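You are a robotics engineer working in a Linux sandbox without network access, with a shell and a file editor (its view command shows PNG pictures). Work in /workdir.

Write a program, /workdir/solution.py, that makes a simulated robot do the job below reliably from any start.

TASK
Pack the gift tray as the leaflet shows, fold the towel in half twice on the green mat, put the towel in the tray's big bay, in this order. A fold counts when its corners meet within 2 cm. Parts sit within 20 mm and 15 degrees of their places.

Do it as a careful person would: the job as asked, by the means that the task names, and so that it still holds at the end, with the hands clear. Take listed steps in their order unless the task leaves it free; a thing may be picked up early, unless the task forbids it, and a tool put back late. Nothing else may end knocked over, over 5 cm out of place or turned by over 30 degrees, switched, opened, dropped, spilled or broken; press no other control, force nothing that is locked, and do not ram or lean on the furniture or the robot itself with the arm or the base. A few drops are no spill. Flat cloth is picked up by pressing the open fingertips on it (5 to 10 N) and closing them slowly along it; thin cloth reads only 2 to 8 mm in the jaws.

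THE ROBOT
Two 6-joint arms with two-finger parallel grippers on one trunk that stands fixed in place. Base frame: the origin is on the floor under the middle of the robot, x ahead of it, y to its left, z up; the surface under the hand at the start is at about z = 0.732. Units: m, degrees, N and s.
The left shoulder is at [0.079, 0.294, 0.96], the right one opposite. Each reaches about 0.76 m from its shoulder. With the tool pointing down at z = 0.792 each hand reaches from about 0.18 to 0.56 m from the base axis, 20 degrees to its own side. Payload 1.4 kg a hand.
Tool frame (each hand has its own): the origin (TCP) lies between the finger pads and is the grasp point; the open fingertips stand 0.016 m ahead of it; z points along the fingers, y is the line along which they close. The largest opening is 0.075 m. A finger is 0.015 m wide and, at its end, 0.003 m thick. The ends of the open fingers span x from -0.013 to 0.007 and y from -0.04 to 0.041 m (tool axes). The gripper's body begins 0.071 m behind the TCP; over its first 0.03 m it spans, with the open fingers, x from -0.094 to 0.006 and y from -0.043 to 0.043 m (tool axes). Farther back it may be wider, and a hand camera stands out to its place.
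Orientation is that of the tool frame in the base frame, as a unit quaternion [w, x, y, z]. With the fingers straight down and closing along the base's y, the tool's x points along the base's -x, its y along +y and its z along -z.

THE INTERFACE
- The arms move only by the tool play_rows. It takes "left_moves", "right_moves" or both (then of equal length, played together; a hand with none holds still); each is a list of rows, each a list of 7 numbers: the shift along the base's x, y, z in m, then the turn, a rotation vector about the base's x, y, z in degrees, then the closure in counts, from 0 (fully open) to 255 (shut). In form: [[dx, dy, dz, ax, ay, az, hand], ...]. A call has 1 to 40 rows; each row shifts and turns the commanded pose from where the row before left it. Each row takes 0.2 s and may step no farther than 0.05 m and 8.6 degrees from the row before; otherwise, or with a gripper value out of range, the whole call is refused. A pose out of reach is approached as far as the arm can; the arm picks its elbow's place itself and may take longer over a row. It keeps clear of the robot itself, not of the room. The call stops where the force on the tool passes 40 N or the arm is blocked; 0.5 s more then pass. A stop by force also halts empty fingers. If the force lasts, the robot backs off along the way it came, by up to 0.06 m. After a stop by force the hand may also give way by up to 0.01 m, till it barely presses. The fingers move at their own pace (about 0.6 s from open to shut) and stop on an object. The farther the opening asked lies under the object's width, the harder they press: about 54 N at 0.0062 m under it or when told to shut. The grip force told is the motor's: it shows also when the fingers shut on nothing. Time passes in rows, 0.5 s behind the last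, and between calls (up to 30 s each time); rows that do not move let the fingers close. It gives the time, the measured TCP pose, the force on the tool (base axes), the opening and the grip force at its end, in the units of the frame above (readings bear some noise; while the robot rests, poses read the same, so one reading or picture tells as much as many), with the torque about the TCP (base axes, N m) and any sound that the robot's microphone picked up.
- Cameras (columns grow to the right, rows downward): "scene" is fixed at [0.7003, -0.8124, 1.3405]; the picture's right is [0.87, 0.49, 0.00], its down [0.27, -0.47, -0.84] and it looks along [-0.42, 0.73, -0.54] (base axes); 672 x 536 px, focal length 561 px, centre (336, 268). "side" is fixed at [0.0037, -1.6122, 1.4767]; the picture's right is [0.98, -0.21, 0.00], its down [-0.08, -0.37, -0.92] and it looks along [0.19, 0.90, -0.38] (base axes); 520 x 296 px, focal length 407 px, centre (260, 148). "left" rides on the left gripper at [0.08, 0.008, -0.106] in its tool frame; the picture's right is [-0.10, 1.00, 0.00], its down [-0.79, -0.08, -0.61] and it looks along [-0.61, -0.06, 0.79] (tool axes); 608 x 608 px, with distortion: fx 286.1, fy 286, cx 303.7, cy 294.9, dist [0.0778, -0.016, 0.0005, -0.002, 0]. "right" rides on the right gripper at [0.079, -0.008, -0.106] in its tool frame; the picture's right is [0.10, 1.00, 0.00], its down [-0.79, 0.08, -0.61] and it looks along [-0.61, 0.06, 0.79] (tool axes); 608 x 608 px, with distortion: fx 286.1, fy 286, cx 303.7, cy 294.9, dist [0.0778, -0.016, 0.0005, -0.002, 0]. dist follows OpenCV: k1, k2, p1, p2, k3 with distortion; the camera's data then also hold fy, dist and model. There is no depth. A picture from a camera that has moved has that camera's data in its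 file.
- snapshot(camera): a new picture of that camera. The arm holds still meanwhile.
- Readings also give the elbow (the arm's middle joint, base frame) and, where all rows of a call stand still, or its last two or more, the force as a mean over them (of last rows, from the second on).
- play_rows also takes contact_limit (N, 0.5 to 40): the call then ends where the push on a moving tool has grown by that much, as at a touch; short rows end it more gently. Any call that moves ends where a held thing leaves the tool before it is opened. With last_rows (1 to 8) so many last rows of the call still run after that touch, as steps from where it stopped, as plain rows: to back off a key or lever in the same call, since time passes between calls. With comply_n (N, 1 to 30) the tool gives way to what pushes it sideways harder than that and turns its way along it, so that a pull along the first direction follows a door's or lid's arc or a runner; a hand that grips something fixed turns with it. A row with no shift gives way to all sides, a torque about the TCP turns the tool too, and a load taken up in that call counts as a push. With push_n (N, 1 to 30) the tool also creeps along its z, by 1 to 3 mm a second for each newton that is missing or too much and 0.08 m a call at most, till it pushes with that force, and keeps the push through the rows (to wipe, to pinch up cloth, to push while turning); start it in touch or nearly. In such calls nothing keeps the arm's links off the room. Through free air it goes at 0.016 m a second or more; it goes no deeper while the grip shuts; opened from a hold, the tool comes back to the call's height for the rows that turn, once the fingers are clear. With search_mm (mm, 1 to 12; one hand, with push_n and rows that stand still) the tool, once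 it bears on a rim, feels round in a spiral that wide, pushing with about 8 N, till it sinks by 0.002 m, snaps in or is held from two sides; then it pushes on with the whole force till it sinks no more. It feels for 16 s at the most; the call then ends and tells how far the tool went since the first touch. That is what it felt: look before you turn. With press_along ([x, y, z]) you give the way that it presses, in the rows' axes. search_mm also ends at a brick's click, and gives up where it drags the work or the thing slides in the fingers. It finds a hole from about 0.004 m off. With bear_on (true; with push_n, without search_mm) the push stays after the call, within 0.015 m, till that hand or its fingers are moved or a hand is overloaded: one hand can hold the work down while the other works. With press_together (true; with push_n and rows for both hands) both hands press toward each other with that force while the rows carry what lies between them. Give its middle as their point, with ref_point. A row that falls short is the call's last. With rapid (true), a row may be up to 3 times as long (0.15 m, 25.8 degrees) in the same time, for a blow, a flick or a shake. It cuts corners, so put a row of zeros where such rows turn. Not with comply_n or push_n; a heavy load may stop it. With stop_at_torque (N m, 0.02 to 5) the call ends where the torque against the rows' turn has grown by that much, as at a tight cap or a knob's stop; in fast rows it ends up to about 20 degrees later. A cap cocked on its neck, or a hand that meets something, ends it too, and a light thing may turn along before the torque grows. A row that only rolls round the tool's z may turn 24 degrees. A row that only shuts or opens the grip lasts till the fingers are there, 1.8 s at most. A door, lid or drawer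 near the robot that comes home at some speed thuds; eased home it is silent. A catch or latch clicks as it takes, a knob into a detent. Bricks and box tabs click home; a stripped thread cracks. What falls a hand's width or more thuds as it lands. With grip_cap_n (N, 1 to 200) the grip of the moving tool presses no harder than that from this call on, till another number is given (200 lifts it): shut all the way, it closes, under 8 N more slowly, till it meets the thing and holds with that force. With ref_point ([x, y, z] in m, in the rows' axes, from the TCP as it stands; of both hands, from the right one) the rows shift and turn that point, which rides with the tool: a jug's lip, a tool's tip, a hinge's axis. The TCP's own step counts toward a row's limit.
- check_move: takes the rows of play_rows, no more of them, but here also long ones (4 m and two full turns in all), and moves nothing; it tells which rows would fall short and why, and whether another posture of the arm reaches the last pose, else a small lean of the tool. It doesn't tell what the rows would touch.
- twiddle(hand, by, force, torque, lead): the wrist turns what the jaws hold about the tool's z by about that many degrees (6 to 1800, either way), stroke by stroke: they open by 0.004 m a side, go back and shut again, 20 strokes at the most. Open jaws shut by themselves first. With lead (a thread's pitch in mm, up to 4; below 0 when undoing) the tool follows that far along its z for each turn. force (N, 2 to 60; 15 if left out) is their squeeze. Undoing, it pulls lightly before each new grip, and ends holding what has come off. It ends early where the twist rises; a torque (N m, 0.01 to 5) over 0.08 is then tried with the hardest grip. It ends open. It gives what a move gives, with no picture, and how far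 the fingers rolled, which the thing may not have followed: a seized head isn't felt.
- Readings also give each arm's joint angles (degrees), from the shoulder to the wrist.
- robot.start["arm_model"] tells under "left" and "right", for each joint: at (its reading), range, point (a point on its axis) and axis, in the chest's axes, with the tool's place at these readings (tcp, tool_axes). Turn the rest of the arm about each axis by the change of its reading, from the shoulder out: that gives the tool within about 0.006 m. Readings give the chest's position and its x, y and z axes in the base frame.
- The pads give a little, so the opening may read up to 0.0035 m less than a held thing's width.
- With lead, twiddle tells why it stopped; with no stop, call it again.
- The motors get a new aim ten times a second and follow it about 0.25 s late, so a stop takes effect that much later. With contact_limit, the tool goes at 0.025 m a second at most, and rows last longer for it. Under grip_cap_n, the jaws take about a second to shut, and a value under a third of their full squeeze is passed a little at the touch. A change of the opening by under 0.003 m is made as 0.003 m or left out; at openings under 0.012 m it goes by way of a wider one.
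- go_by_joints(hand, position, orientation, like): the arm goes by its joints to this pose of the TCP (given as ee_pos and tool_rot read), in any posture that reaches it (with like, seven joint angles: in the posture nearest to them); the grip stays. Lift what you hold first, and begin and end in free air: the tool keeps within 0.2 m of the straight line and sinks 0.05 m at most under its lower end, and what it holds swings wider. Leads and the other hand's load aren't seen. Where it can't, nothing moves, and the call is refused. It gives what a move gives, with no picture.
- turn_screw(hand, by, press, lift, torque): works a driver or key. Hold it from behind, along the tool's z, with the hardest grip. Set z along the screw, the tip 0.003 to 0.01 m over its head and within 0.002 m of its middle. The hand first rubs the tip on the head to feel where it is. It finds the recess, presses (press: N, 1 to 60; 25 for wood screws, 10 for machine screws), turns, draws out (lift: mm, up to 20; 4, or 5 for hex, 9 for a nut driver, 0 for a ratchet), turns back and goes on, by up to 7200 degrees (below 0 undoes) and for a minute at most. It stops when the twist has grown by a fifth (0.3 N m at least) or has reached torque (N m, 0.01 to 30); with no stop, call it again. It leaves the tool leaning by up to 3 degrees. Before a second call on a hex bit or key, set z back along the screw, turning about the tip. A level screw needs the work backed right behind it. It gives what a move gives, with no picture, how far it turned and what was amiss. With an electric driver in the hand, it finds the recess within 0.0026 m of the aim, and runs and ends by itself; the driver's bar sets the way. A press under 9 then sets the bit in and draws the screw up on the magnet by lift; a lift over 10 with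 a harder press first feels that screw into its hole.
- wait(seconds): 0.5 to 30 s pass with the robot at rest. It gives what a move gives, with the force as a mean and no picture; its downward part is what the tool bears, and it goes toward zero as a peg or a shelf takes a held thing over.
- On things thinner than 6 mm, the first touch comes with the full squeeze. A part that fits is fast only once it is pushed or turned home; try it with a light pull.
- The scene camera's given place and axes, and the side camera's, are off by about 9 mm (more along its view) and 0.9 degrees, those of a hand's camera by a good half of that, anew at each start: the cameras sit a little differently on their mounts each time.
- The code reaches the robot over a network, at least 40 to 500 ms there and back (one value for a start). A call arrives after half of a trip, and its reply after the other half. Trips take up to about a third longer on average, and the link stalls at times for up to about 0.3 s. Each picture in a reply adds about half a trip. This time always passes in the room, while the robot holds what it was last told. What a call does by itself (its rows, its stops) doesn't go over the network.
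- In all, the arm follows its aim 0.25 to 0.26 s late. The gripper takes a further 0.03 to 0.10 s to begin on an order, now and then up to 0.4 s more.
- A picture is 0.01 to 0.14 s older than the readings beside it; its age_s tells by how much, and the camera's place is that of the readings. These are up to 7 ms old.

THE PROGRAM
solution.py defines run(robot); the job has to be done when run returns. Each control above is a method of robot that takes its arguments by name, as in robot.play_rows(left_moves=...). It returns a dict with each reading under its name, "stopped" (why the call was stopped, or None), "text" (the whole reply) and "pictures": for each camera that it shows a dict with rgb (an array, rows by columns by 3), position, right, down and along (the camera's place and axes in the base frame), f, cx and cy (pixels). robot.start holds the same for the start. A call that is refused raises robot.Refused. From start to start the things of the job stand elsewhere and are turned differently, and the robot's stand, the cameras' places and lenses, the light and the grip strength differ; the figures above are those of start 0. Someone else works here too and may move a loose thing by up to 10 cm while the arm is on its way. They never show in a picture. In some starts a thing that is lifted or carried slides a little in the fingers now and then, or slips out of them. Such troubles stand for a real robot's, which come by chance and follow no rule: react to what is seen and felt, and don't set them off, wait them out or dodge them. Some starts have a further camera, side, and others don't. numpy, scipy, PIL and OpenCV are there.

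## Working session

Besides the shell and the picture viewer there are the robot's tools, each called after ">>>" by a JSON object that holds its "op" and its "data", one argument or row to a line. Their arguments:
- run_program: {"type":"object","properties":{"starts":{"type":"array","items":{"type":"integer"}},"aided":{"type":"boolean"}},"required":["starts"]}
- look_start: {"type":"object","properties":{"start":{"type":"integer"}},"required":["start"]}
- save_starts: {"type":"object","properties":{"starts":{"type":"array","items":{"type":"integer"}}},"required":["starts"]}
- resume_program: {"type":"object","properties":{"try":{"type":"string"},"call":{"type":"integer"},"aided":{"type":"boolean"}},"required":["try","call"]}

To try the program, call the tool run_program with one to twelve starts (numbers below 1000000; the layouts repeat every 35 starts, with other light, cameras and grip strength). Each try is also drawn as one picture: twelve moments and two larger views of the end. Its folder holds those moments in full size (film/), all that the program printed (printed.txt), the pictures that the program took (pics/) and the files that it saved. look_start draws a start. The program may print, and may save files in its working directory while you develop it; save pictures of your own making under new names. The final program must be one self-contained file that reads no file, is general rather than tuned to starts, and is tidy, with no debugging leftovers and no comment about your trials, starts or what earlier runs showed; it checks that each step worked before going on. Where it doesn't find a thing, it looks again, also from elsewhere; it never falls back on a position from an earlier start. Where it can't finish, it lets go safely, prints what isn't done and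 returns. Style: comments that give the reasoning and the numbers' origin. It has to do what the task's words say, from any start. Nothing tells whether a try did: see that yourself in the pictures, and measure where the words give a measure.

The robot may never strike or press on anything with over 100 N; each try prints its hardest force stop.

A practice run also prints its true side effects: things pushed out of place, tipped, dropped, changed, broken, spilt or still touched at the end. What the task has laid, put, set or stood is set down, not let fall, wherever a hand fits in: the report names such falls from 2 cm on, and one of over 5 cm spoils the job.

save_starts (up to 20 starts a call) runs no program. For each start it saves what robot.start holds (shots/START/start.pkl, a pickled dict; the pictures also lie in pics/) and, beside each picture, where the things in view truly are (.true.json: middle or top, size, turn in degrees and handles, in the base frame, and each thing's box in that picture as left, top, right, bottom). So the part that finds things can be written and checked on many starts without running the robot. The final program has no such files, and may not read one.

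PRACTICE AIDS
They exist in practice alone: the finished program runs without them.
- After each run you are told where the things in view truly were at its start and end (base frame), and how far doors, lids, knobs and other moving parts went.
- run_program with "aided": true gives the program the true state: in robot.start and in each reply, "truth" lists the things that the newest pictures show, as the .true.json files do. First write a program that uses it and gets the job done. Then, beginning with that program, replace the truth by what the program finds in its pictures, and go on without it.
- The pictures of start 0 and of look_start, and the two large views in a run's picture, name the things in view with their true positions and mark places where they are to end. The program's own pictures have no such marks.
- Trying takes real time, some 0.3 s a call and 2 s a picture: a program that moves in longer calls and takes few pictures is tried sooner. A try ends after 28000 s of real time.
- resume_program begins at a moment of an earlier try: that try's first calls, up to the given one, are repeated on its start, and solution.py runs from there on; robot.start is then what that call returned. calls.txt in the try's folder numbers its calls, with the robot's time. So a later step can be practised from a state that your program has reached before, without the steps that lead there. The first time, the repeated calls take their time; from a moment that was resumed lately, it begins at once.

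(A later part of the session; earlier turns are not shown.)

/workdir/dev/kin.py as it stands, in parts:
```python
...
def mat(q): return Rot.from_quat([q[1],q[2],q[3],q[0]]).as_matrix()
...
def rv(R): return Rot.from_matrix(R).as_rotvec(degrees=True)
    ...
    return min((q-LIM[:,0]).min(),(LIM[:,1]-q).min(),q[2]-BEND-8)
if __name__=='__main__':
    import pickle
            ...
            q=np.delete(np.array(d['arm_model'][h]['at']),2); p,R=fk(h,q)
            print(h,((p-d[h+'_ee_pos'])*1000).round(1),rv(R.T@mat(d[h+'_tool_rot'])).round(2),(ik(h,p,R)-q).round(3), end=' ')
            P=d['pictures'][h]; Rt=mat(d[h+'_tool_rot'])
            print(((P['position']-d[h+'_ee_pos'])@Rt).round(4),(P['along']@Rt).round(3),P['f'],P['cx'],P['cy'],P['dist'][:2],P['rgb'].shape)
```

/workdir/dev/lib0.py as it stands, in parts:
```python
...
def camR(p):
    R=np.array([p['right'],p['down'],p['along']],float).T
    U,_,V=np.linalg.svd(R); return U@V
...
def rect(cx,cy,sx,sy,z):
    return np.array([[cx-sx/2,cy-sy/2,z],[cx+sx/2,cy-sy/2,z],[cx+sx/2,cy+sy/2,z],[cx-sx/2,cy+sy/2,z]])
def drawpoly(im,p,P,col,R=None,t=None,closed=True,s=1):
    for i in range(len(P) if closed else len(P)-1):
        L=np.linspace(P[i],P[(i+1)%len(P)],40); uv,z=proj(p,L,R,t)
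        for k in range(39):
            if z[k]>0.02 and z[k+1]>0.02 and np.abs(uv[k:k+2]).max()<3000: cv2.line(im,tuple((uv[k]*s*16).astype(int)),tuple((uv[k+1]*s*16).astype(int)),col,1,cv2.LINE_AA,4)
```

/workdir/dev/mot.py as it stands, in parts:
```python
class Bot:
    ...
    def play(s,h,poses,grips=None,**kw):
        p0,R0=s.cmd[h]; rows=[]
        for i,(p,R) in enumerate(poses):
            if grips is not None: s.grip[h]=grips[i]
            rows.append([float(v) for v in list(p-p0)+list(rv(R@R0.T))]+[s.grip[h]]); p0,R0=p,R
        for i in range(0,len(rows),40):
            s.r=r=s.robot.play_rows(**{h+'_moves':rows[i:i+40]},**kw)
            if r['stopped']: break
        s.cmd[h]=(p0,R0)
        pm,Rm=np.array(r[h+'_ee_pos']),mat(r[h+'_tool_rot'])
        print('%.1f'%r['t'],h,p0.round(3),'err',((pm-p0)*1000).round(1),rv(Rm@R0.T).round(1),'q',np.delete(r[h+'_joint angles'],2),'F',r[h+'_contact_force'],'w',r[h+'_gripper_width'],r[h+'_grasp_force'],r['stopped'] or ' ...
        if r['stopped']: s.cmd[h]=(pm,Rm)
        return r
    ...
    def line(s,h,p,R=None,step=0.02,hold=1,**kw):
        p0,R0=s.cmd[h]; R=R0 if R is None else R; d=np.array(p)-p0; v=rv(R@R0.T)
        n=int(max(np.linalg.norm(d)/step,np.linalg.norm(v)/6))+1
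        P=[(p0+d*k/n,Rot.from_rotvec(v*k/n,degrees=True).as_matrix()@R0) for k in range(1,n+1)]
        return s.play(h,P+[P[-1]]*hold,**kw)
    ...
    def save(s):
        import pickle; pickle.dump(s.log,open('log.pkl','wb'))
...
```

>>> {"op": "run_program", "data": {
  "starts": [0,6,3],
  "aided": true
}}

```text
start 0: the program ran to its end; ended at 85 s after 63 calls; force stops 0; side effects: none; picture: runs/005_start0/film.png
truly, at the start (base frame, m): blue left-foot slide middle [0.274, 0.331, 0.761], turned 97.0 degrees; blue right-foot slide middle [0.293, 0.206, 0.761], turned -92.0 degrees; soap bar middle [0.548, 0.342, 0.743], turned 80.0 degrees; nail brush middle [0.415, 0.308, 0.743], turned -90.0 degrees; bubble bath middle [0.653, 0.123, 0.766], turned -3.0 degrees; towel middle [0.345, -0.064, 0.735], its own corners [[0.22, -0.267, 0.735], [0.482, -0.251, 0.736], [0.464, 0.131, 0.735], [0.202, 0.115, 0.735]], 100% lying open; green mat top [0.345, -0.065, 0.732], turned -90.0 degrees; tray's big bay top [0.345, -0.4, 0.735], turned -90.0 degrees; leaflet middle [0.66, -0.153, 0.863], turned -82.0 degrees; gift tray middle [0.345, -0.49, 0.748], turned -90.0 degrees
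truly, at the end (base frame, m): blue left-foot slide middle [0.274, 0.331, 0.761], turned 97.0 degrees; blue right-foot slide middle [0.293, 0.206, 0.761], turned -92.0 degrees; soap bar middle [0.548, 0.342, 0.743], turned 80.0 degrees; nail brush middle [0.415, 0.308, 0.743], turned -90.0 degrees; bubble bath middle [0.653, 0.123, 0.766], turned -3.0 degrees; towel middle [0.345, -0.064, 0.735], its own corners [[0.22, -0.267, 0.735], [0.482, -0.251, 0.736], [0.464, 0.131, 0.735], [0.202, 0.115, 0.735]], 100% lying open; green mat top [0.345, -0.065, 0.732], turned -90.0 degrees; tray's big bay top [0.345, -0.4, 0.735], turned -90.0 degrees; leaflet middle [0.66, -0.153, 0.863], turned -82.0 degrees; gift tray middle [0.345, -0.49, 0.748], turned -90.0 degrees
9.9] F [1.6, 0.9, 0.0] w 0.075 0.0 
46.3 right [ 0.3  -0.42  0.95] err [ 0.1 -0.8  1. ] [-0.6 -0.1 -0.1] q [-22.8   8.1 102.6  69.1  90.5 -22.7] F [-0.7, 1.6, -0.8] w 0.075 0.1 
49.3 left [0.326 0.033 0.918] err [ 0.1 -0.4  0.4] [-0.5  0.   0. ] q [47.8 41.7 63.6 81.5 94.8 -4.5] F [-1.7, 1.3, -0.5] w 0.075 0.0 
50.8 left [0.262 0.06  0.974] err [ 3.3 -0.3 -0.1] [ 0.2  0.  -0.1] q [48.3 16.  87.3 73.3 86.9 -2.7] F [2.0, -1.0, 1.0] w 0.075 0.0 
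54.2 left [0.424 0.071 0.932] err [-1.5 -0.4  1.1] [ 0.3 -0.2 -0.3] q [22.6 26.  86.4 52.5 77.8 58.3] F [-2.4, 0.4, 0.6] w 0.075 0.1 
56.5 left [0.35  0.114 0.889] err [-0.4  1.   0.1] [ 0.1 -0.1  0.2] q [21.6 43.6 73.7 80.4 69.9 11.1] F [-3.9, 0.6, -0.8] w 0.075 0.0 
59.2 left [0.297 0.096 0.915] err [ 0.6 -1.4 -0.7] [ 0.3 -0.  -0.3] q [ 21.6   7.8 118.4  49.3  67.4  78.7] F [4.0, -0.6, 0.8] w 0.075 0.1 
60.9 left [0.334 0.025 0.917] err [ 2.4 -0.2  1.5] [ 0.2 -0.1  0.5] q [29.6 38.5 75.4 78.3 67.5 74.3] F [-7.0, 5.0, -0.6] w 0.075 0.2 
64.9 left [0.41  0.107 0.896] err [-1.8  0.6 -1.5] [-0.1  0.8  0.3] q [ 31.7  35.9  76.3  64.9  89.8 -26.8] F [4.2, -1.4, -1.8] w 0.075 0.0 
68.4 left [0.403 0.117 0.939] err [-0.3 -0.2 -2. ] [ 0.5 -0.1 -0.3] q [21.8 14.9 98.8 47.9 87.2 51.7] F [2.1, -1.6, 0.0] w 0.075 0.0 
70.5 left [0.309 0.054 0.9  ] err [0.5 1.5 1.5] [ 0.1 -0.4 -0.1] q [30.2 35.  83.8 75.7 73.  61. ] F [-1.8, 1.8, -0.4] w 0.075 0.1 
72.0 left [0.344 0.125 0.856] err [ 2.  -0.3 -0.1] [-0.1  0.2  0. ] q [ 17.3  23.7 109.1  48.   74.6  64.8] F [3.0, -1.0, 0.1] w 0.075 0.0 
73.6 left [0.333 0.052 0.925] err [ 0.   1.6 -2.9] [-0.1  0.7  0.1] q [29.1 21.6 95.7 61.3 75.6 76.8] F [-1.1, 0.7, -2.6] w 0.075 0.1 
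75.3 left [0.447 0.083 0.887] err [-0.5 -1.   1.9] [ 0.3 -0.2  0.2] q [18.7 45.1 66.4 67.8 73.9 57.7] F [-9.2, 2.3, -0.9] w 0.075 0.0 
77.3 left [0.39  0.046 0.972] err [ 2.7  0.3 -3.8] [0.2 0.4 0.4] q [26.3 35.9 63.6 77.3 73.2 50. ] F [0.0, 0.2, -0.6] w 0.075 0.1 
79.0 left [0.385 0.135 0.888] err [ 1.5 -1.5  0.7] [-0.1  0.2 -0.3] q [ 17.1  17.6 107.3  42.5  80.3  55.2] F [4.5, -1.0, 0.5] w 0.075 0.1 
81.3 left [0.33 0.33 0.95] err [-1.3 -1.7 -2.5] [-0.5  0.5 -0. ] q [ -5.4  10.1 101.1  69.4  89.7  -5.4] F [0.4, -0.4, -0.6] w 0.075 0.0 
83.7 right [ 0.511 -0.315  0.9  ] err [ 0.8 -2.5 -0.6] [-0.3  0.1 -0.3] q [ -3.7  21.  102.3  22.4  83.6  -9.6] F [1.5, 0.6, -0.9] w 0.075 0.1 
85.0 right [ 0.551 -0.31   0.87 ] err [ 2.3 -0.6  1.1] [ 0.2 -0.7 -0.1] q [-1.9 38.5 79.  37.2 85.6 -8.9] F [-4.4, 0.0, -1.5] w 0.075 0.1

start 6: the program ran to its end; ended at 81 s after 63 calls; force stops 0; side effects: none; picture: runs/005_start6/film.png
truly, at the start (base frame, m): blue left-foot slide middle [0.432, 0.399, 0.761], turned 94.0 degrees; blue right-foot slide middle [0.309, 0.284, 0.761], turned -97.0 degrees; soap bar middle [0.583, 0.154, 0.744], turned 169.0 degrees; nail brush middle [0.677, 0.275, 0.743], turned 91.0 degrees; bubble bath middle [0.585, 0.3, 0.766], turned 97.0 degrees; towel middle [0.395, -0.014, 0.735], its own corners [[0.27, -0.217, 0.735], [0.532, -0.201, 0.736], [0.514, 0.181, 0.735], [0.252, 0.165, 0.735]], 100% lying open; green mat top [0.395, -0.015, 0.732], turned -90.0 degrees; tray's big bay top [0.395, -0.35, 0.735], turned -90.0 degrees; gift tray middle [0.395, -0.44, 0.748], turned -90.0 degrees; leaflet middle [0.696, -0.231, 0.863], turned -96.0 degrees
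truly, at the end (base frame, m): blue left-foot slide middle [0.432, 0.399, 0.761], turned 94.0 degrees; blue right-foot slide middle [0.309, 0.284, 0.761], turned -97.0 degrees; soap bar middle [0.583, 0.154, 0.744], turned 169.0 degrees; nail brush middle [0.677, 0.275, 0.743], turned 91.0 degrees; bubble bath middle [0.585, 0.3, 0.766], turned 97.0 degrees; towel middle [0.395, -0.014, 0.735], its own corners [[0.27, -0.217, 0.735], [0.532, -0.201, 0.736], [0.514, 0.181, 0.735], [0.252, 0.165, 0.735]], 100% lying open; green mat top [0.395, -0.015, 0.732], turned -90.0 degrees; tray's big bay top [0.395, -0.35, 0.735], turned -90.0 degrees; leaflet middle [0.696, -0.231, 0.863], turned -96.0 degrees; gift tray middle [0.395, -0.44, 0.748], turned -90.0 degrees; small grey right-foot slide middle [0.455, -0.717, 0.761], turned 93.0 degrees
0 
37.8 right [ 0.3  -0.42  0.95] err [ 0.8 -0.4  0.9] [-0.3  0.3  0.5] q [-22.6   8.5 102.1  69.5  90.4 -23.1] F [3.3, -0.4, 0.4] w 0.0749 0.0 
40.1 left [0.313 0.099 0.901] err [ 3.2  0.4 -0.7] [ 0.1 -0.2 -0.3] q [ 29.2  14.1 107.4  58.3  87.9  84.5] F [0.7, 0.4, 0.5] w 0.0749 0.0 
43.5 left [0.354 0.181 0.875] err [-1.  -0.8 -0. ] [0.3 0.2 0.1] q [ 21.9  18.  107.2  49.1  88.1  -4.5] F [-1.2, 0.1, -0.1] w 0.0749 0.1 
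46.4 left [0.449 0.157 0.894] err [-2.1 -1.8  0.6] [-0.1 -0.3 -0.3] q [15.5 38.1 73.  69.1 90.9 62.5] F [-3.3, 0.9, -0.7] w 0.0749 0.0 
49.1 left [0.296 0.051 0.972] err [0.6 0.1 0.1] [0.6 0.1 0.7] q [37.5  8.5 98.6 56.4 78.4 27.3] F [2.6, -0.9, 0.7] w 0.0749 0.2 
51.0 left [0.303 0.087 0.858] err [ 2.  -0.1  1.6] [-0.4 -0.3 -0.2] q [ 46.5  27.8  98.7  57.3 108.7  33. ] F [0.2, 0.6, 1.2] w 0.0749 0.1 
54.1 left [0.303 0.167 0.895] err [ 0.9  0.8 -1.5] [ 0.5 -0.1 -0.5] q [  4.7  13.1 120.6  51.2  60.1  50.5] F [3.0, -0.2, -0.7] w 0.0749 0.0 
56.1 left [0.329 0.089 0.91 ] err [-1.9 -0.1  0.3] [-0.1 -0.1  0.4] q [28.1 21.5 96.7 60.9 80.1 47.3] F [-2.1, 1.3, -1.3] w 0.0749 0.1 
58.6 left [0.394 0.145 0.851] err [-0.1  0.2  2.8] [-0.3  0.1  0.3] q [ 30.5  38.   84.3  60.6 101.3  -4.8] F [4.2, -2.5, 0.1] w 0.0749 0.0 
62.3 left [0.484 0.065 0.972] err [0.5 0.9 0.8] [ 0.4 -0.3 -0.2] q [18.6 45.  47.9 78.4 74.4 75.6] F [-5.8, 1.0, -2.5] w 0.0749 0.1 
64.4 left [0.346 0.009 0.852] err [ 1.5 -1.6  0.9] [-0.1  0.5 -0.2] q [ 41.6  20.4 112.6  26.2  95.1  77.5] F [3.2, -2.0, -0.2] w 0.0749 0.0 
66.6 left [0.391 0.139 0.931] err [-0.9 -4.6 -0.6] [-0.3  0.   0.3] q [27.4 20.9 90.1 58.6 97.9 24.1] F [-2.9, -0.4, -0.8] w 0.0749 0.1 
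69.1 left [0.296 0.15  0.896] err [-0.1 -0.1 -1.1] [0.6 0.2 0.2] q [ 23.4   9.5 114.7  52.   68.1 -26.3] F [1.6, -1.0, 0.1] w 0.0749 0.1 
72.5 left [0.317 0.064 0.887] err [ 1.4 -0.8  0.9] [-0.3 -0.  -0. ] q [ 43.9  37.3  77.7  77.8 105.3  57.3] F [-6.7, 7.4, -1.8] w 0.0749 0.0 
75.0 left [0.367 0.171 0.985] err [ 1.8  0.1 -1.1] [ 0.3  0.2 -0.4] q [ 9.2 10.2 95.7 66.9 75.8 59.9] F [1.4, -0.6, -0.4] w 0.0749 0.1 
77.5 left [0.33 0.33 0.95] err [ 1.2 -0.7 -0.5] [-0.3 -0.3  0.1] q [ -5.5   9.9 100.7  69.1  89.7  -5.4] F [2.4, -0.1, 1.7] w 0.0749 0.1 
79.7 right [ 0.512 -0.352  0.9  ] err [ 0.  -2.   2.5] [-0.1 -0.1  0.2] q [ -7.   21.  101.6  22.2  89.4  -1. ] F [5.6, -0.2, 1.3] w 0.0749 0.0 
81.0 right [ 0.552 -0.357  0.87 ] err [ 0.1 -1.   1.6] [-0.1  0.   0.2] q [-6.7 39.5 77.  38.5 89.7 -0.9] F [-5.0, -0.7, -1.2] w 0.0749 0.0

start 3: the program ran to its end; ended at 89 s after 63 calls; force stops 0; side effects: none; picture: runs/005_start3/film.png
truly, at the start (base frame, m): blue left-foot slide middle [0.287, 0.516, 0.761], turned 84.0 degrees; blue right-foot slide middle [0.262, 0.394, 0.761], turned -97.0 degrees; soap bar middle [0.451, 0.461, 0.743], turned -72.0 degrees; nail brush middle [0.482, 0.544, 0.743], turned 82.0 degrees; bubble bath middle [0.586, 0.332, 0.766], turned 44.0 degrees; towel middle [0.345, 0.136, 0.735], its own corners [[0.22, -0.067, 0.735], [0.482, -0.051, 0.736], [0.464, 0.331, 0.735], [0.202, 0.315, 0.735]], 100% lying open; green mat top [0.345, 0.135, 0.732], turned -90.0 degrees; tray's big bay top [0.345, -0.2, 0.735], turned -90.0 degrees; gift tray middle [0.345, -0.29, 0.748], turned -90.0 degrees; leaflet middle [0.669, 0.038, 0.863], turned -99.0 degrees
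truly, at the end (base frame, m): blue left-foot slide middle [0.287, 0.516, 0.761], turned 84.0 degrees; blue right-foot slide middle [0.262, 0.394, 0.761], turned -97.0 degrees; soap bar middle [0.451, 0.461, 0.743], turned -72.0 degrees; nail brush middle [0.482, 0.544, 0.743], turned 82.0 degrees; bubble bath middle [0.586, 0.332, 0.766], turned 44.0 degrees; towel middle [0.345, 0.136, 0.735], its own corners [[0.22, -0.067, 0.735], [0.482, -0.051, 0.736], [0.464, 0.331, 0.735], [0.202, 0.315, 0.735]], 100% lying open; green mat top [0.345, 0.135, 0.732], turned -90.0 degrees; tray's big bay top [0.345, -0.2, 0.735], turned -90.0 degrees; leaflet middle [0.669, 0.038, 0.863], turned -99.0 degrees; gift tray middle [0.345, -0.29, 0.748], turned -90.0 degrees
 0.1 
45.0 right [ 0.3  -0.42  0.95] err [0.5 1.6 1.2] [0.5 0.  0. ] q [-22.8   8.3 102.2  69.6  89.6 -22.8] F [2.5, 0.3, 0.9] w 0.075 0.0 
47.0 left [0.301 0.153 0.864] err [-1.4 -0.6  0.7] [-0.4 -0.2  0.2] q [34.5 40.9 85.8 79.3 98.3 12.2] F [-4.2, 3.8, 0.6] w 0.075 0.0 
50.3 left [0.33  0.21  0.927] err [-1.5 -2.4 -0.4] [-0.1  0.3 -0.3] q [ 18.8   2.  113.5  57.5 102.6  60.4] F [1.5, -2.2, 0.5] w 0.075 0.1 
52.1 left [0.421 0.188 0.858] err [0.5 0.  3.2] [ 0.2 -0.1  0.2] q [ 12.7  15.5 116.5  26.6  92.   55.1] F [-1.0, -1.1, 1.0] w 0.075 0.1 
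54.0 left [0.374 0.286 0.849] err [-0.6  0.2 -0.3] [ 0.3 -0.1  0.5] q [ -6.6  26.6 104.4  52.7  80.7  31.9] F [-2.2, -1.1, -0.8] w 0.075 0.1 
55.9 left [0.327 0.253 0.933] err [ 1.5  1.7 -0.4] [0.2 0.4 0.9] q [ -0.4  -7.3 123.5  45.5  79.6  22.5] F [2.4, 1.0, 0.6] w 0.075 0.2 
57.9 left [0.387 0.259 0.959] err [-1.9 -0.3  0.2] [-0.  -0.2  0.5] q [ 7.7 25.2 78.9 79.7 96.4 20.7] F [-6.0, 1.7, -2.5] w 0.075 0.0 
60.4 left [0.452 0.167 0.889] err [-1.  -0.1  2. ] [-0.1  0.1 -0. ] q [ 18.4  35.4  77.2  67.3 103.5  77.5] F [-2.1, 1.4, -0.3] w 0.075 0.2 
64.3 left [0.29  0.193 0.874] err [-0.3  0.2 -0.8] [-0.1  0.3  0.5] q [ 37.1  12.6 118.3  51.9 106.9  -7.2] F [0.7, 1.8, 1.7] w 0.075 0.0 
68.0 left [0.366 0.182 0.905] err [-1.  -0.5 -0.8] [ 0.1 -0.3 -0.4] q [13.4 27.3 89.9 71.8 87.4 55.5] F [-7.3, 2.3, -2.0] w 0.075 0.0 
70.7 left [0.364 0.175 0.858] err [-0.1 -0.2  0.1] [ 0.3 -0.2 -0.1] q [12.6 31.5 96.  57.8 71.6  4.8] F [6.7, -0.8, -0.1] w 0.075 0.1 
73.3 left [0.364 0.266 0.875] err [ 0.1  0.  -1.9] [ 0.2  0.4 -0.4] q [-10.8  21.2 110.7  51.1  66.7  38. ] F [2.4, 0.2, -0.7] w 0.075 0.2 
76.0 left [0.474 0.315 0.872] err [-0.3  0.4  0.3] [-0.1  0.   0.6] q [ -7.8  41.   74.1  61.2  73.2 -10.3] F [3.7, 0.3, -0.1] w 0.075 0.0 
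79.1 left [0.313 0.234 0.887] err [ 1.9 -0.  -1. ] [-0.4 -0.2  0.3] q [ 31.1  26.6 103.7  68.4 113.5 -12.1] F [2.5, -0.9, -0.9] w 0.075 0.1 
81.9 left [0.374 0.278 0.889] err [-0.6 -0.9 -1.1] [ 0.4 -0.3 -0.4] q [ 0.6 33.9 85.5 73.9 86.9 13.7] F [-2.1, -0.4, 0.2] w 0.075 0.1 
83.6 left [0.33 0.33 0.95] err [ 0.9 -2.2 -3.1] [-0.2  0.2 -0. ] q [ -5.1  10.2 101.   69.   89.8  -5.1] F [0.3, -1.1, -1.2] w 0.075 0.0 
87.5 right [ 0.479 -0.074  0.9  ] err [-2.  -1.4  0.2] [-0.   0.5 -0. ] q [ 33.1  29.8  88.1  35.1 112.4  36.6] F [-0.5, -0.3, 0.6] w 0.075 0.1 
88.9 right [ 0.519 -0.08   0.87 ] err [-0.5 -1.5  2.5] [ 0.2 -0.6 -0.1] q [ 27.6  44.4  68.   46.3 104.8  33.9] F [-3.8, -2.2, -0.1] w 0.075 0.1
```

```bash
cd /workdir; python3 - <<'E'
import pickle,cv2,numpy as np
ims=[]
for s in (0,6,3):
    L=pickle.load(open(f'runs/005_start{s}/log.pkl','rb'))
    ims.append(np.vstack([L[-2]['rgb'][::-1,::-1],L[-1]['rgb'][::-1,::-1]]))
cv2.imwrite('pics/m.png',np.hstack(ims)[:,:,::-1])
E
```

```text
(no output)
```

View /workdir/pics/m.png

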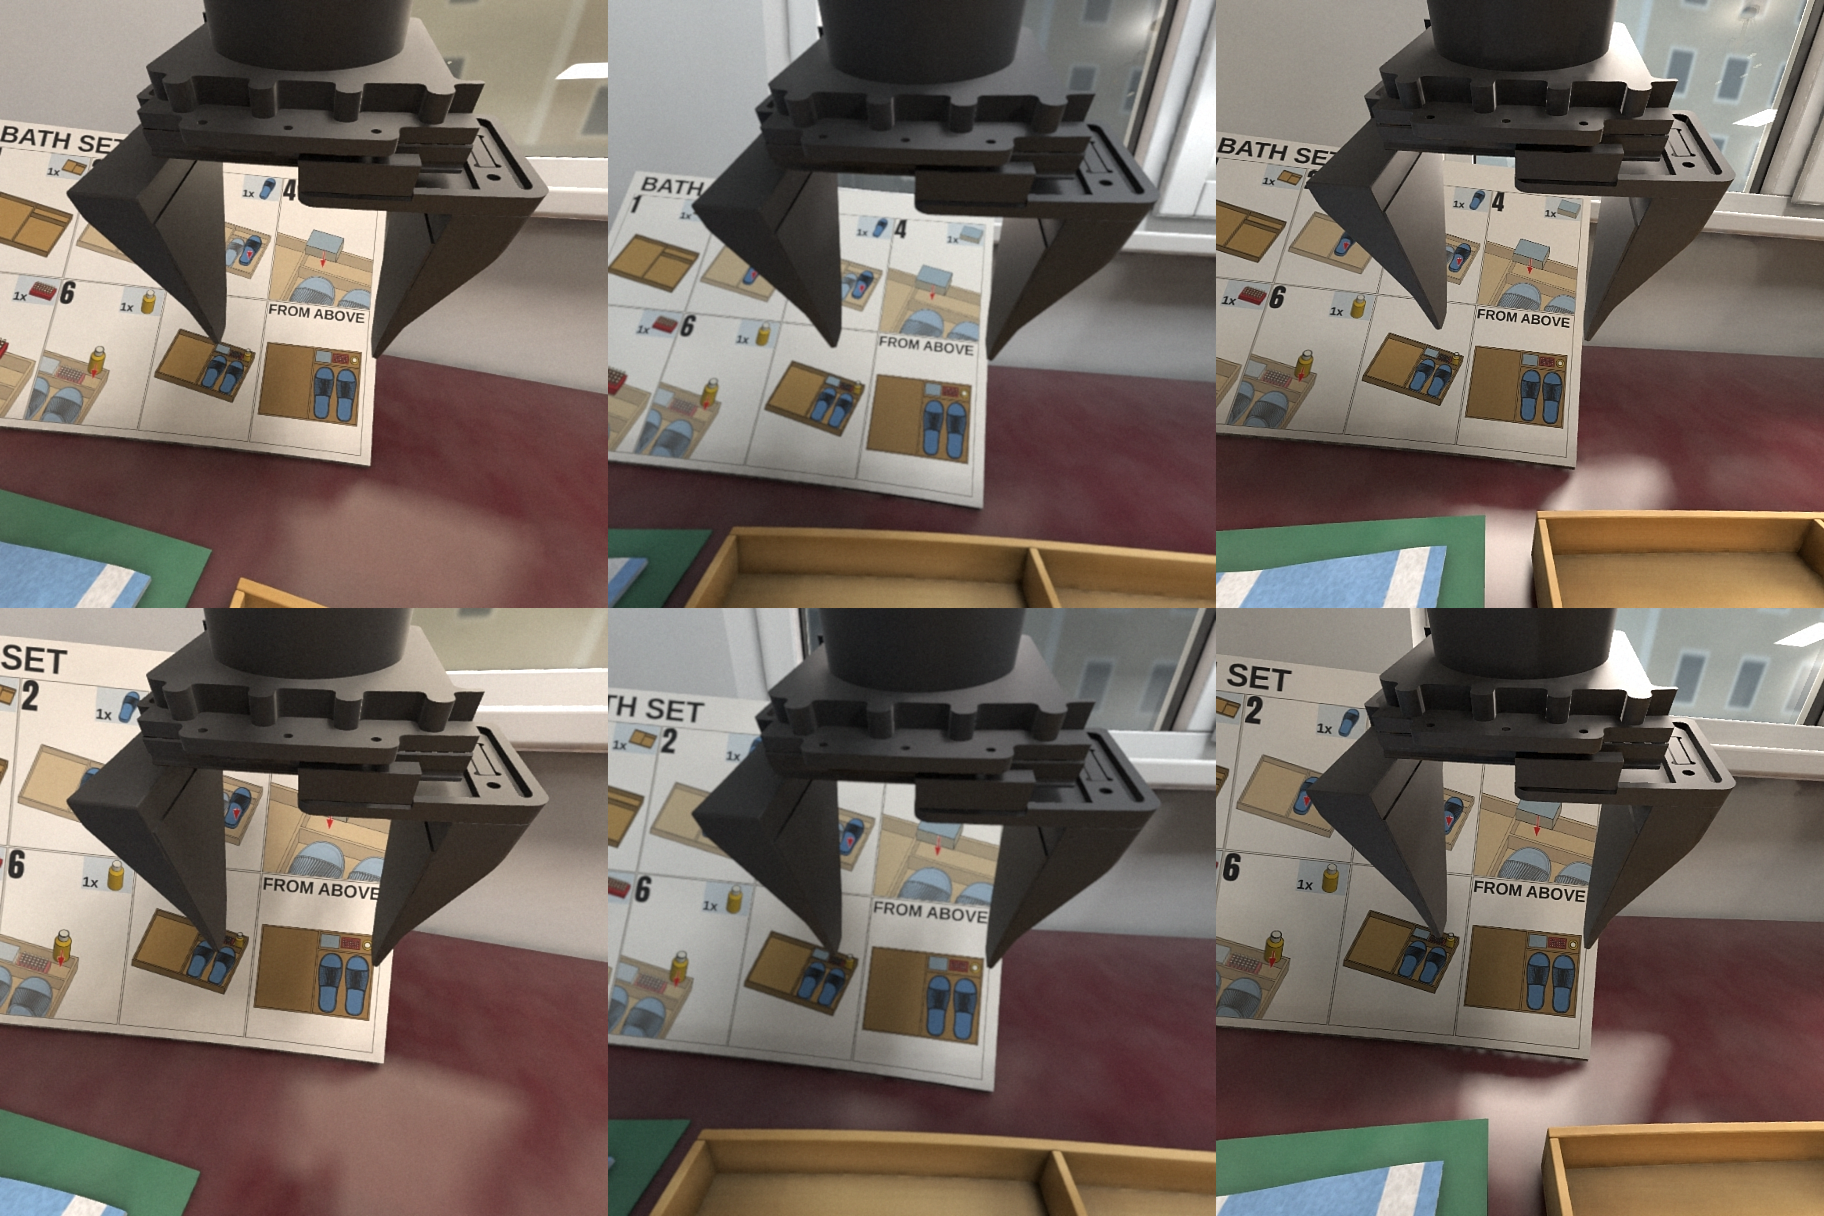

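```bash
cd /workdir; python3 - <<'E'
import pickle,cv2,numpy as np
ims=[]
for s in (0,6,3):
    p=pickle.load(open(f'runs/005_start{s}/log.pkl','rb'))[-1]
    K=np.array([[p['f'],0,p['cx']],[0,p['fy'],p['cy']],[0,0,1]])
    im=cv2.undistort(p['rgb'],K,np.array(p['dist']))[::-1,::-1].copy()
    f=im.astype(float); m=((f[...,0]-f[...,2])/(f.sum(2)+1)>0.13)
    m[:305]=0; m[440:]=0; m[:,:245]=0; m[:,388:]=0
    if s==6: m[:330]=0
    m=cv2.morphologyEx(m.astype(np.uint8),cv2.MORPH_CLOSE,np.ones((5,5)))
    n,lab,st,_=cv2.connectedComponentsWithStats(m); k=1+st[1:,4].argmax()
    h=cv2.convexHull(np.argwhere(lab==k)[:,::-1].astype(np.int32)); 
    P=h[:,0].astype(np.float32)
    c=np.array([P[(P@d).argmax()]+0.5*np.array(d) for d in ([-1,-1],[1,-1],[1,1],[-1,1])],np.float32)
    H=cv2.getPerspectiveTransform(c,np.float32([[0,0],[370,0],[370,270],[0,270]])*2.5+20)
    w=cv2.warpPerspective(im,H,(965,715),flags=cv2.INTER_CUBIC)[:,420:].copy()
    w=np.clip(w*1.4,0,255).astype(np.uint8)
    for y in range(0,190,20): cv2.line(w,(int(20+(185+y)*2.5-420),0),(int(20+(185+y)*2.5-420),15),(255,0,0)); cv2.putText(w,str(y),(int(20+(185+y)*2.5-420),12),0,.4,(255,255,255))
    for x in range(-120,130,20): cv2.line(w,(0,int(20+(135-x)*2.5)),(30,int(20+(135-x)*2.5)),(255,0,0)); cv2.putText(w,str(x),(0,int(20+(135-x)*2.5)),0,.4,(255,255,255))
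    ims.append(w)
cv2.imwrite('pics/m.png',np.hstack(ims)[:,:,::-1])
E
```

```text
(no output)
```

View /workdir/pics/m.png

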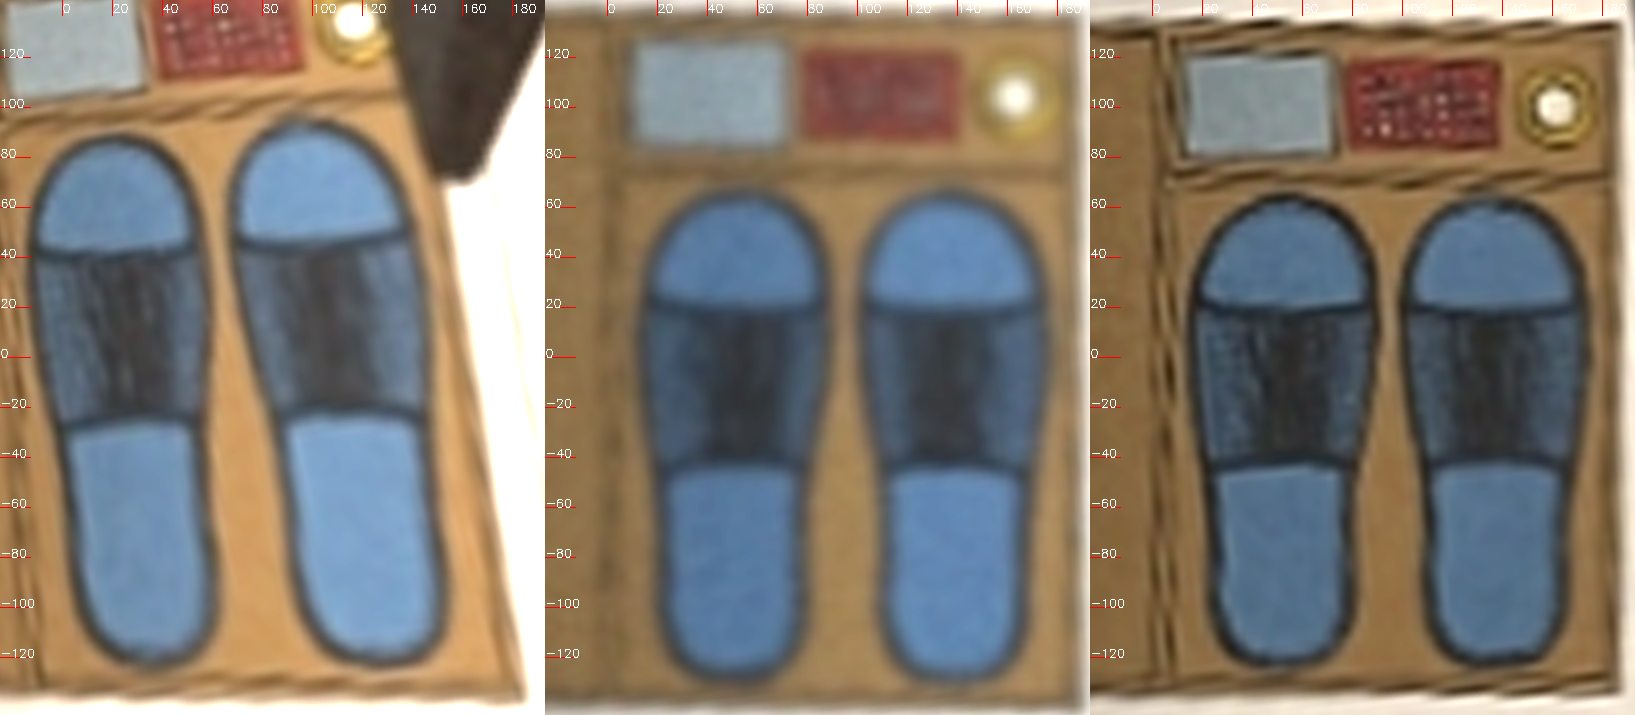

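```bash
cd /workdir; python3 - <<'E'
from PIL import Image
W=Image.new('RGB',(8*250,5*250))
for i in range(40):
    im=Image.open(f'shots/{i}/pics/000_left.png'); im=im.resize((250,250),Image.LANCZOS)
    W.paste(im,((i%8)*250,(i//8)*250))
W.save('pics/m.png')
E
```

```text
(no output)
```

View /workdir/pics/m.png

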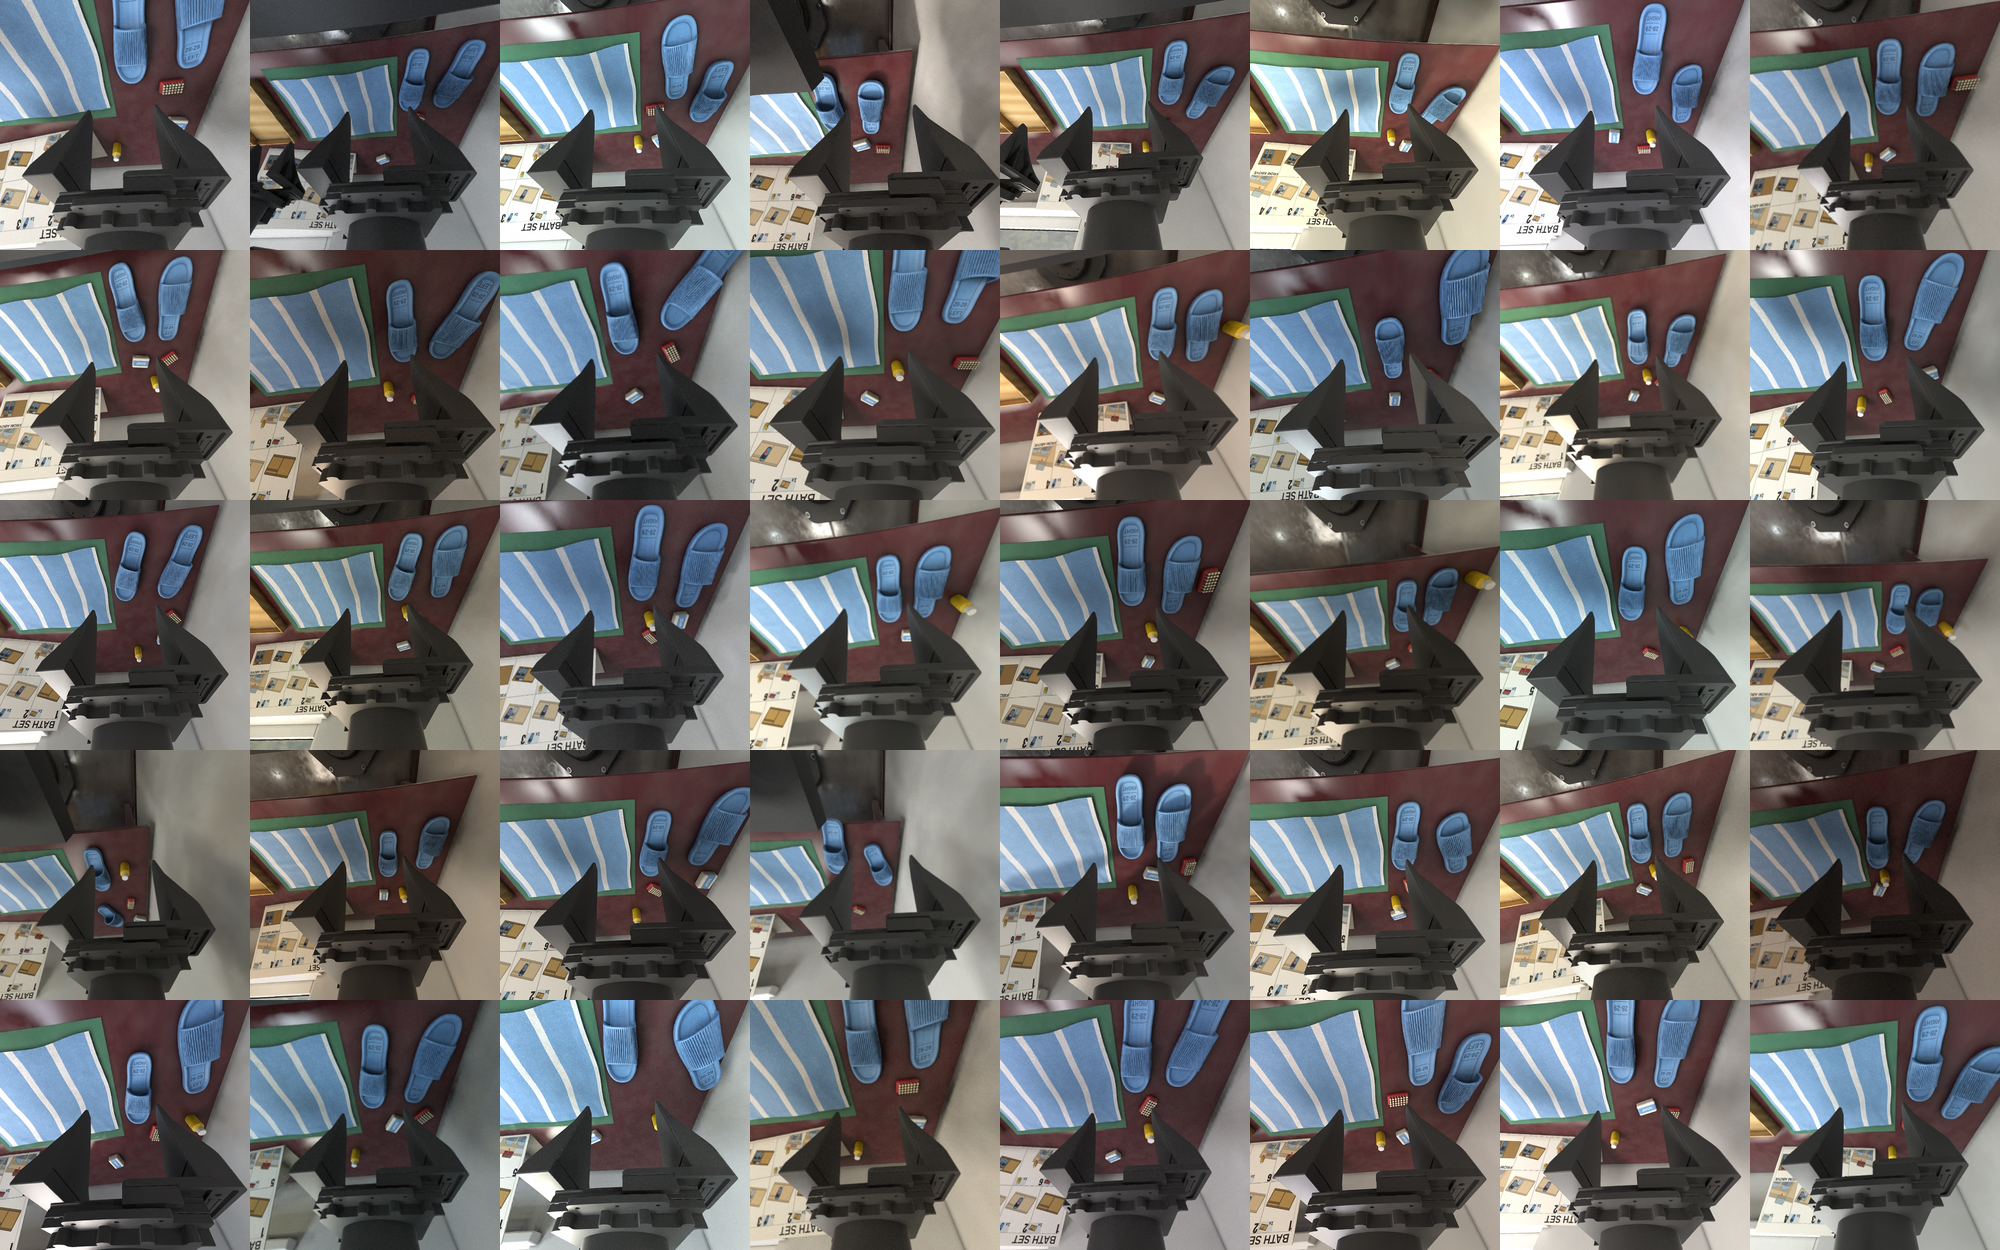

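```bash
cd /workdir/dev; cat > pnp.py <<'E'
from lib0 import *
from kin import *
from scipy.optimize import least_squares
from scipy import ndimage as ndi
def rays(p,uv):
    K=np.array([[p['f'],0,p['cx']],[0,p['fy'],p['cy']],[0,0,1]])
    x=cv2.undistortPointsIter(np.asarray(uv,float).reshape(-1,1,2),K,np.array(p['dist'],float),None,None,(3,30,1e-9))[:,0]
    return np.c_[x,np.ones(len(x))]
def classes(rgb):
    f=cv2.GaussianBlur(rgb.astype(np.float32),(0,0),1.0)+4; s=f.sum(2); r,g,b=[f[...,i]/s for i in range(3)]
    green=(g-r>0.04)&(g-b>0.02)
    wood=(g-b>0.075)&(r-g>0.035)
    table=(r-g>0.04)&(g-b<0.045)
    blue=(b-r>0.08)&(b>g)
    return f,green,wood,table,blue
def edgepts(f,A,B,minarea=400):
    A=cv2.morphologyEx(A.astype(np.uint8),cv2.MORPH_OPEN,np.ones((3,3)))
    cs,_=cv2.findContours(A,cv2.RETR_EXTERNAL,cv2.CHAIN_APPROX_NONE)
    out=[]
    for c in cs:
        if cv2.contourArea(c)<minarea: continue
        c=c[:,0].astype(float); t=np.roll(c,-5,0)-np.roll(c,5,0); t/=np.linalg.norm(t,axis=1)[:,None]+1e-9
        n=np.c_[-t[:,1],t[:,0]]
        c,n=c[::3],n[::3]
        ok=(c.min(1)>7)&(c.max(1)<600); c,n=c[ok],n[ok]
        if not len(c): continue
        o=(c+n*5).round().astype(int); ok=B[o[:,1],o[:,0]]; c,n=c[ok],n[ok]
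        if not len(c): continue
        s=np.arange(-4,4.01,.5); P=(c[:,None]+n[:,None]*s[None,:,None]).astype(np.float32)
        V=cv2.remap(f,P[...,0],P[...,1],cv2.INTER_LINEAR)
        d=V[:,:2].mean(1)-V[:,-2:].mean(1); a=np.einsum('nkc,nc->nk',V-V[:,-2:].mean(1)[:,None],d)/(d*d).sum(1)[:,None]
        pos=np.clip(a,0,1).sum(1)*.5-4.25
        out.append(c+n*pos[:,None])
    return np.vstack(out) if out else np.zeros((0,2))
def boxres(D,t,c,half,zs):
    v=[]
    for z in zs:
        k=(z-t[2])/np.minimum(D[:,2],-1e-3); X=t[:2]+D[:,:2]*k[:,None]-c
        v.append(np.c_[X-half,-X-half]/k[:,None])
    return np.min(v,0).max(1)*286
def prep(p):
    f,green,wood,table,blue=classes(p['rgb'])
    a=edgepts(f,green,table); b=edgepts(f,wood,table,3000)
    return a,b,(rays(p,a) if len(a) else np.zeros((0,3))),(rays(p,b) if len(b) else np.zeros((0,3)))
def res(E,R,t,m):
    return np.r_[boxres(E[2]@R.T,t,m,np.array([.16,.21]),[.732]),boxres(E[3]@R.T,t,m+[0,-.425],np.array([.135,.185]),[.730,.766])]
if __name__=='__main__':
  for s,m in ((0,(.345,-.065)),(6,(.395,-.015)),(3,(.345,.135))):
    L=pickle.load(open(f'/workdir/runs/005_start{s}/log.pkl','rb'))[:-2]; m=np.array(m); ims=[]
    for p in L:
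        E=prep(p); R0=camR(p); t0=np.array(p['position'])
        def pose(x): return R0@Rot.from_rotvec(x[:3],degrees=True).as_matrix(),t0+R0@x[3:]*1e-3
        x=np.zeros(6)
        for sc in (10,3,1):
            o=least_squares(lambda x:np.r_[res(E,*pose(x),m),x[:3]/10*.3,x[3:]/30*.3],x,loss='cauchy',f_scale=sc); x=o.x
        sd=np.sqrt(np.diag(np.linalg.inv(o.jac.T@o.jac)))
        R,t=pose(x); h=p['cam']; Rt=mat(p['read'][h+'_tool_rot']); q=np.delete(p['read'][h+'_joint angles'],2)
        p['true']=(R,t,sd,o.jac.T@o.jac); p['E']=E
        r=res(E,R,t,m)
        tcp=np.array(p['read'][h+'_ee_pos']); dR=R@R0.T; tcpt=t+dR@(tcp-t0)
        if s==0: print(h[0],q.round(0),'rot',(rv(dR)@Rt).round(1),'tcp',((tcpt-tcp)@Rt*1000).round(0),'sd',sd[:3].max().round(1),sd[3:].max().round(1),len(r),np.median(abs(r)).round(2))
        im=p['rgb'].copy()
        drawpoly(im,p,rect(*m,.32,.42,.732),(255,255,0),R,t); drawpoly(im,p,rect(m[0],m[1]-.425,.27,.37,.766),(0,255,255),R,t)
        for u in np.vstack(E[:2]): cv2.circle(im,tuple(u.astype(int)),1,(255,0,255),-1)
        ims.append(cv2.resize(im,(280,280),interpolation=cv2.INTER_AREA))
    pickle.dump(L,open(f'/workdir/dev/cal{s}.pkl','wb'))
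    if s==0: cv2.imwrite('/workdir/pics/m.png',np.vstack([np.hstack(ims[i:i+7]) for i in range(0,len(ims),7)])[:,:,::-1])
E
python3 pnp.py
```

```text
r [23. 16. 91. 74. 86. 70.] rot [ 2.6 -1.3 -1.2] tcp [-8. -8. -0.] sd 0.2 1.1 289 0.13
r [-25.  26.  73.  74.  93. -85.] rot [-2.2  1.3 -1.4] tcp [-8. -2.  1.] sd 0.2 1.8 316 0.15
r [ 37.   4.  98.  64.  85. -17.] rot [ 1.7  3.  -1.2] tcp [  2. -12.  -2.] sd 0.1 1.3 207 0.07
r [-37.  29.  83.  80.  83. -19.] rot [ 0.7  2.6 -1.3] tcp [-4.  2. -0.] sd 0.1 0.7 361 0.16
r [-32.  12. 108.  61.  75. -34.] rot [-0.1  2.6 -0.6] tcp [-2. -0.  1.] sd 0.2 1.1 289 0.25
r [-36.  16. 100.  59.  77. -51.] rot [-0.8  1.3 -1.1] tcp [0. 2. 4.] sd 0.5 3.1 206 0.28
r [ 4. 10. 98. 67. 91. -0.] rot [ 1.5  1.3 -1.5] tcp [-1. -6.  4.] sd 0.5 2.9 346 0.17
r [  6.  26. 116.  56.  66.  55.] rot [ 2.5 -0.6 -0.7] tcp [-7. -5. -2.] sd 0.4 1.8 192 0.07
r [-32.  51.  62.  65.  74. -20.] rot [ 0.9  2.6 -0.6] tcp [-1.  5.  1.] sd 29.6 98.5 192 0.07
r [29. 47. 67. 69. 96. 37.] rot [ 2.4  0.1 -2. ] tcp [-11. -15.   6.] sd 0.5 4.6 291 0.11
r [-28.  30.  89.  62.  71. -47.] rot [4.8 0.4 1.3] tcp [ 54.   4. -71.] sd 0.5 3.8 158 0.17
r [-25.  51.  55.  80.  96. -66.] rot [-0.7  1.7 -1.4] tcp [-6. -1. -4.] sd 0.5 3.4 202 0.09
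r [ 39.  19.  96.  65. 102. -13.] rot [ 1.9  2.6 -1.8] tcp [ -0. -11.  -2.] sd 0.1 0.6 351 0.11
r [ 28.   2. 113.  44.  98.  70.] rot [12.1 -1.4  0.2] tcp [-52.   8.  85.] sd 0.5 6.2 275 0.15
l [48. 42. 64. 82. 95. -4.] rot [-0.  -1.6  0.4] tcp [-9. -1.  3.] sd 0.1 0.7 336 0.12
l [48. 16. 87. 73. 87. -3.] rot [-0.7 -1.6  0.7] tcp [-6. -2.  3.] sd 0.1 1.2 287 0.15
l [23. 26. 86. 52. 78. 58.] rot [ 1.5 -1.   1.3] tcp [1. 2. 0.] sd 1.5 10.3 189 0.09
l [22. 44. 74. 80. 70. 11.] rot [-0.1 -2.   1.5] tcp [-5.  2.  6.] sd 0.2 1.1 374 0.21
l [ 22.   8. 118.  49.  67.  79.] rot [ 2.  -0.4  1.7] tcp [0. 5. 3.] sd 0.5 3.6 218 0.1
l [30. 38. 75. 78. 68. 74.] rot [ 2.4 -0.8  1.5] tcp [-2.  2.  5.] sd 0.2 1.3 212 0.07
l [ 32.  36.  76.  65.  90. -27.] rot [-1.3 -1.8  0.4] tcp [-4.  1.  4.] sd 0.1 1.1 271 0.21
l [22. 15. 99. 48. 87. 52.] rot [-3.3  3.2 -0.5] tcp [-18. -18.  -1.] sd 10.6 100.3 181 0.1
l [30. 35. 84. 76. 73. 61.] rot [ 2.2 -1.4  1.3] tcp [-2.  2.  6.] sd 0.2 1.5 223 0.07
l [ 17.  24. 109.  48.  75.  65.] rot [ 1.6 -0.7  1.3] tcp [-1.  3.  2.] sd 3.0 17.6 177 0.07
l [29. 22. 96. 61. 76. 77.] rot [ 2.1 -0.6  1.2] tcp [1. 4. 3.] sd 0.4 2.5 204 0.07
l [19. 45. 66. 68. 74. 58.] rot [-0.9 -0.4 -0. ] tcp [-1. -5.  1.] sd 15.6 99.5 199 0.08
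l [26. 36. 64. 77. 73. 50.] rot [ 0.8 -1.7  1. ] tcp [ 1. -1.  2.] sd 0.2 1.7 311 0.29
l [ 17.  18. 107.  42.  80.  55.] rot [-4.1  4.  -1.2] tcp [-16. -19.  -8.] sd 11.8 100.0 185 0.08
```

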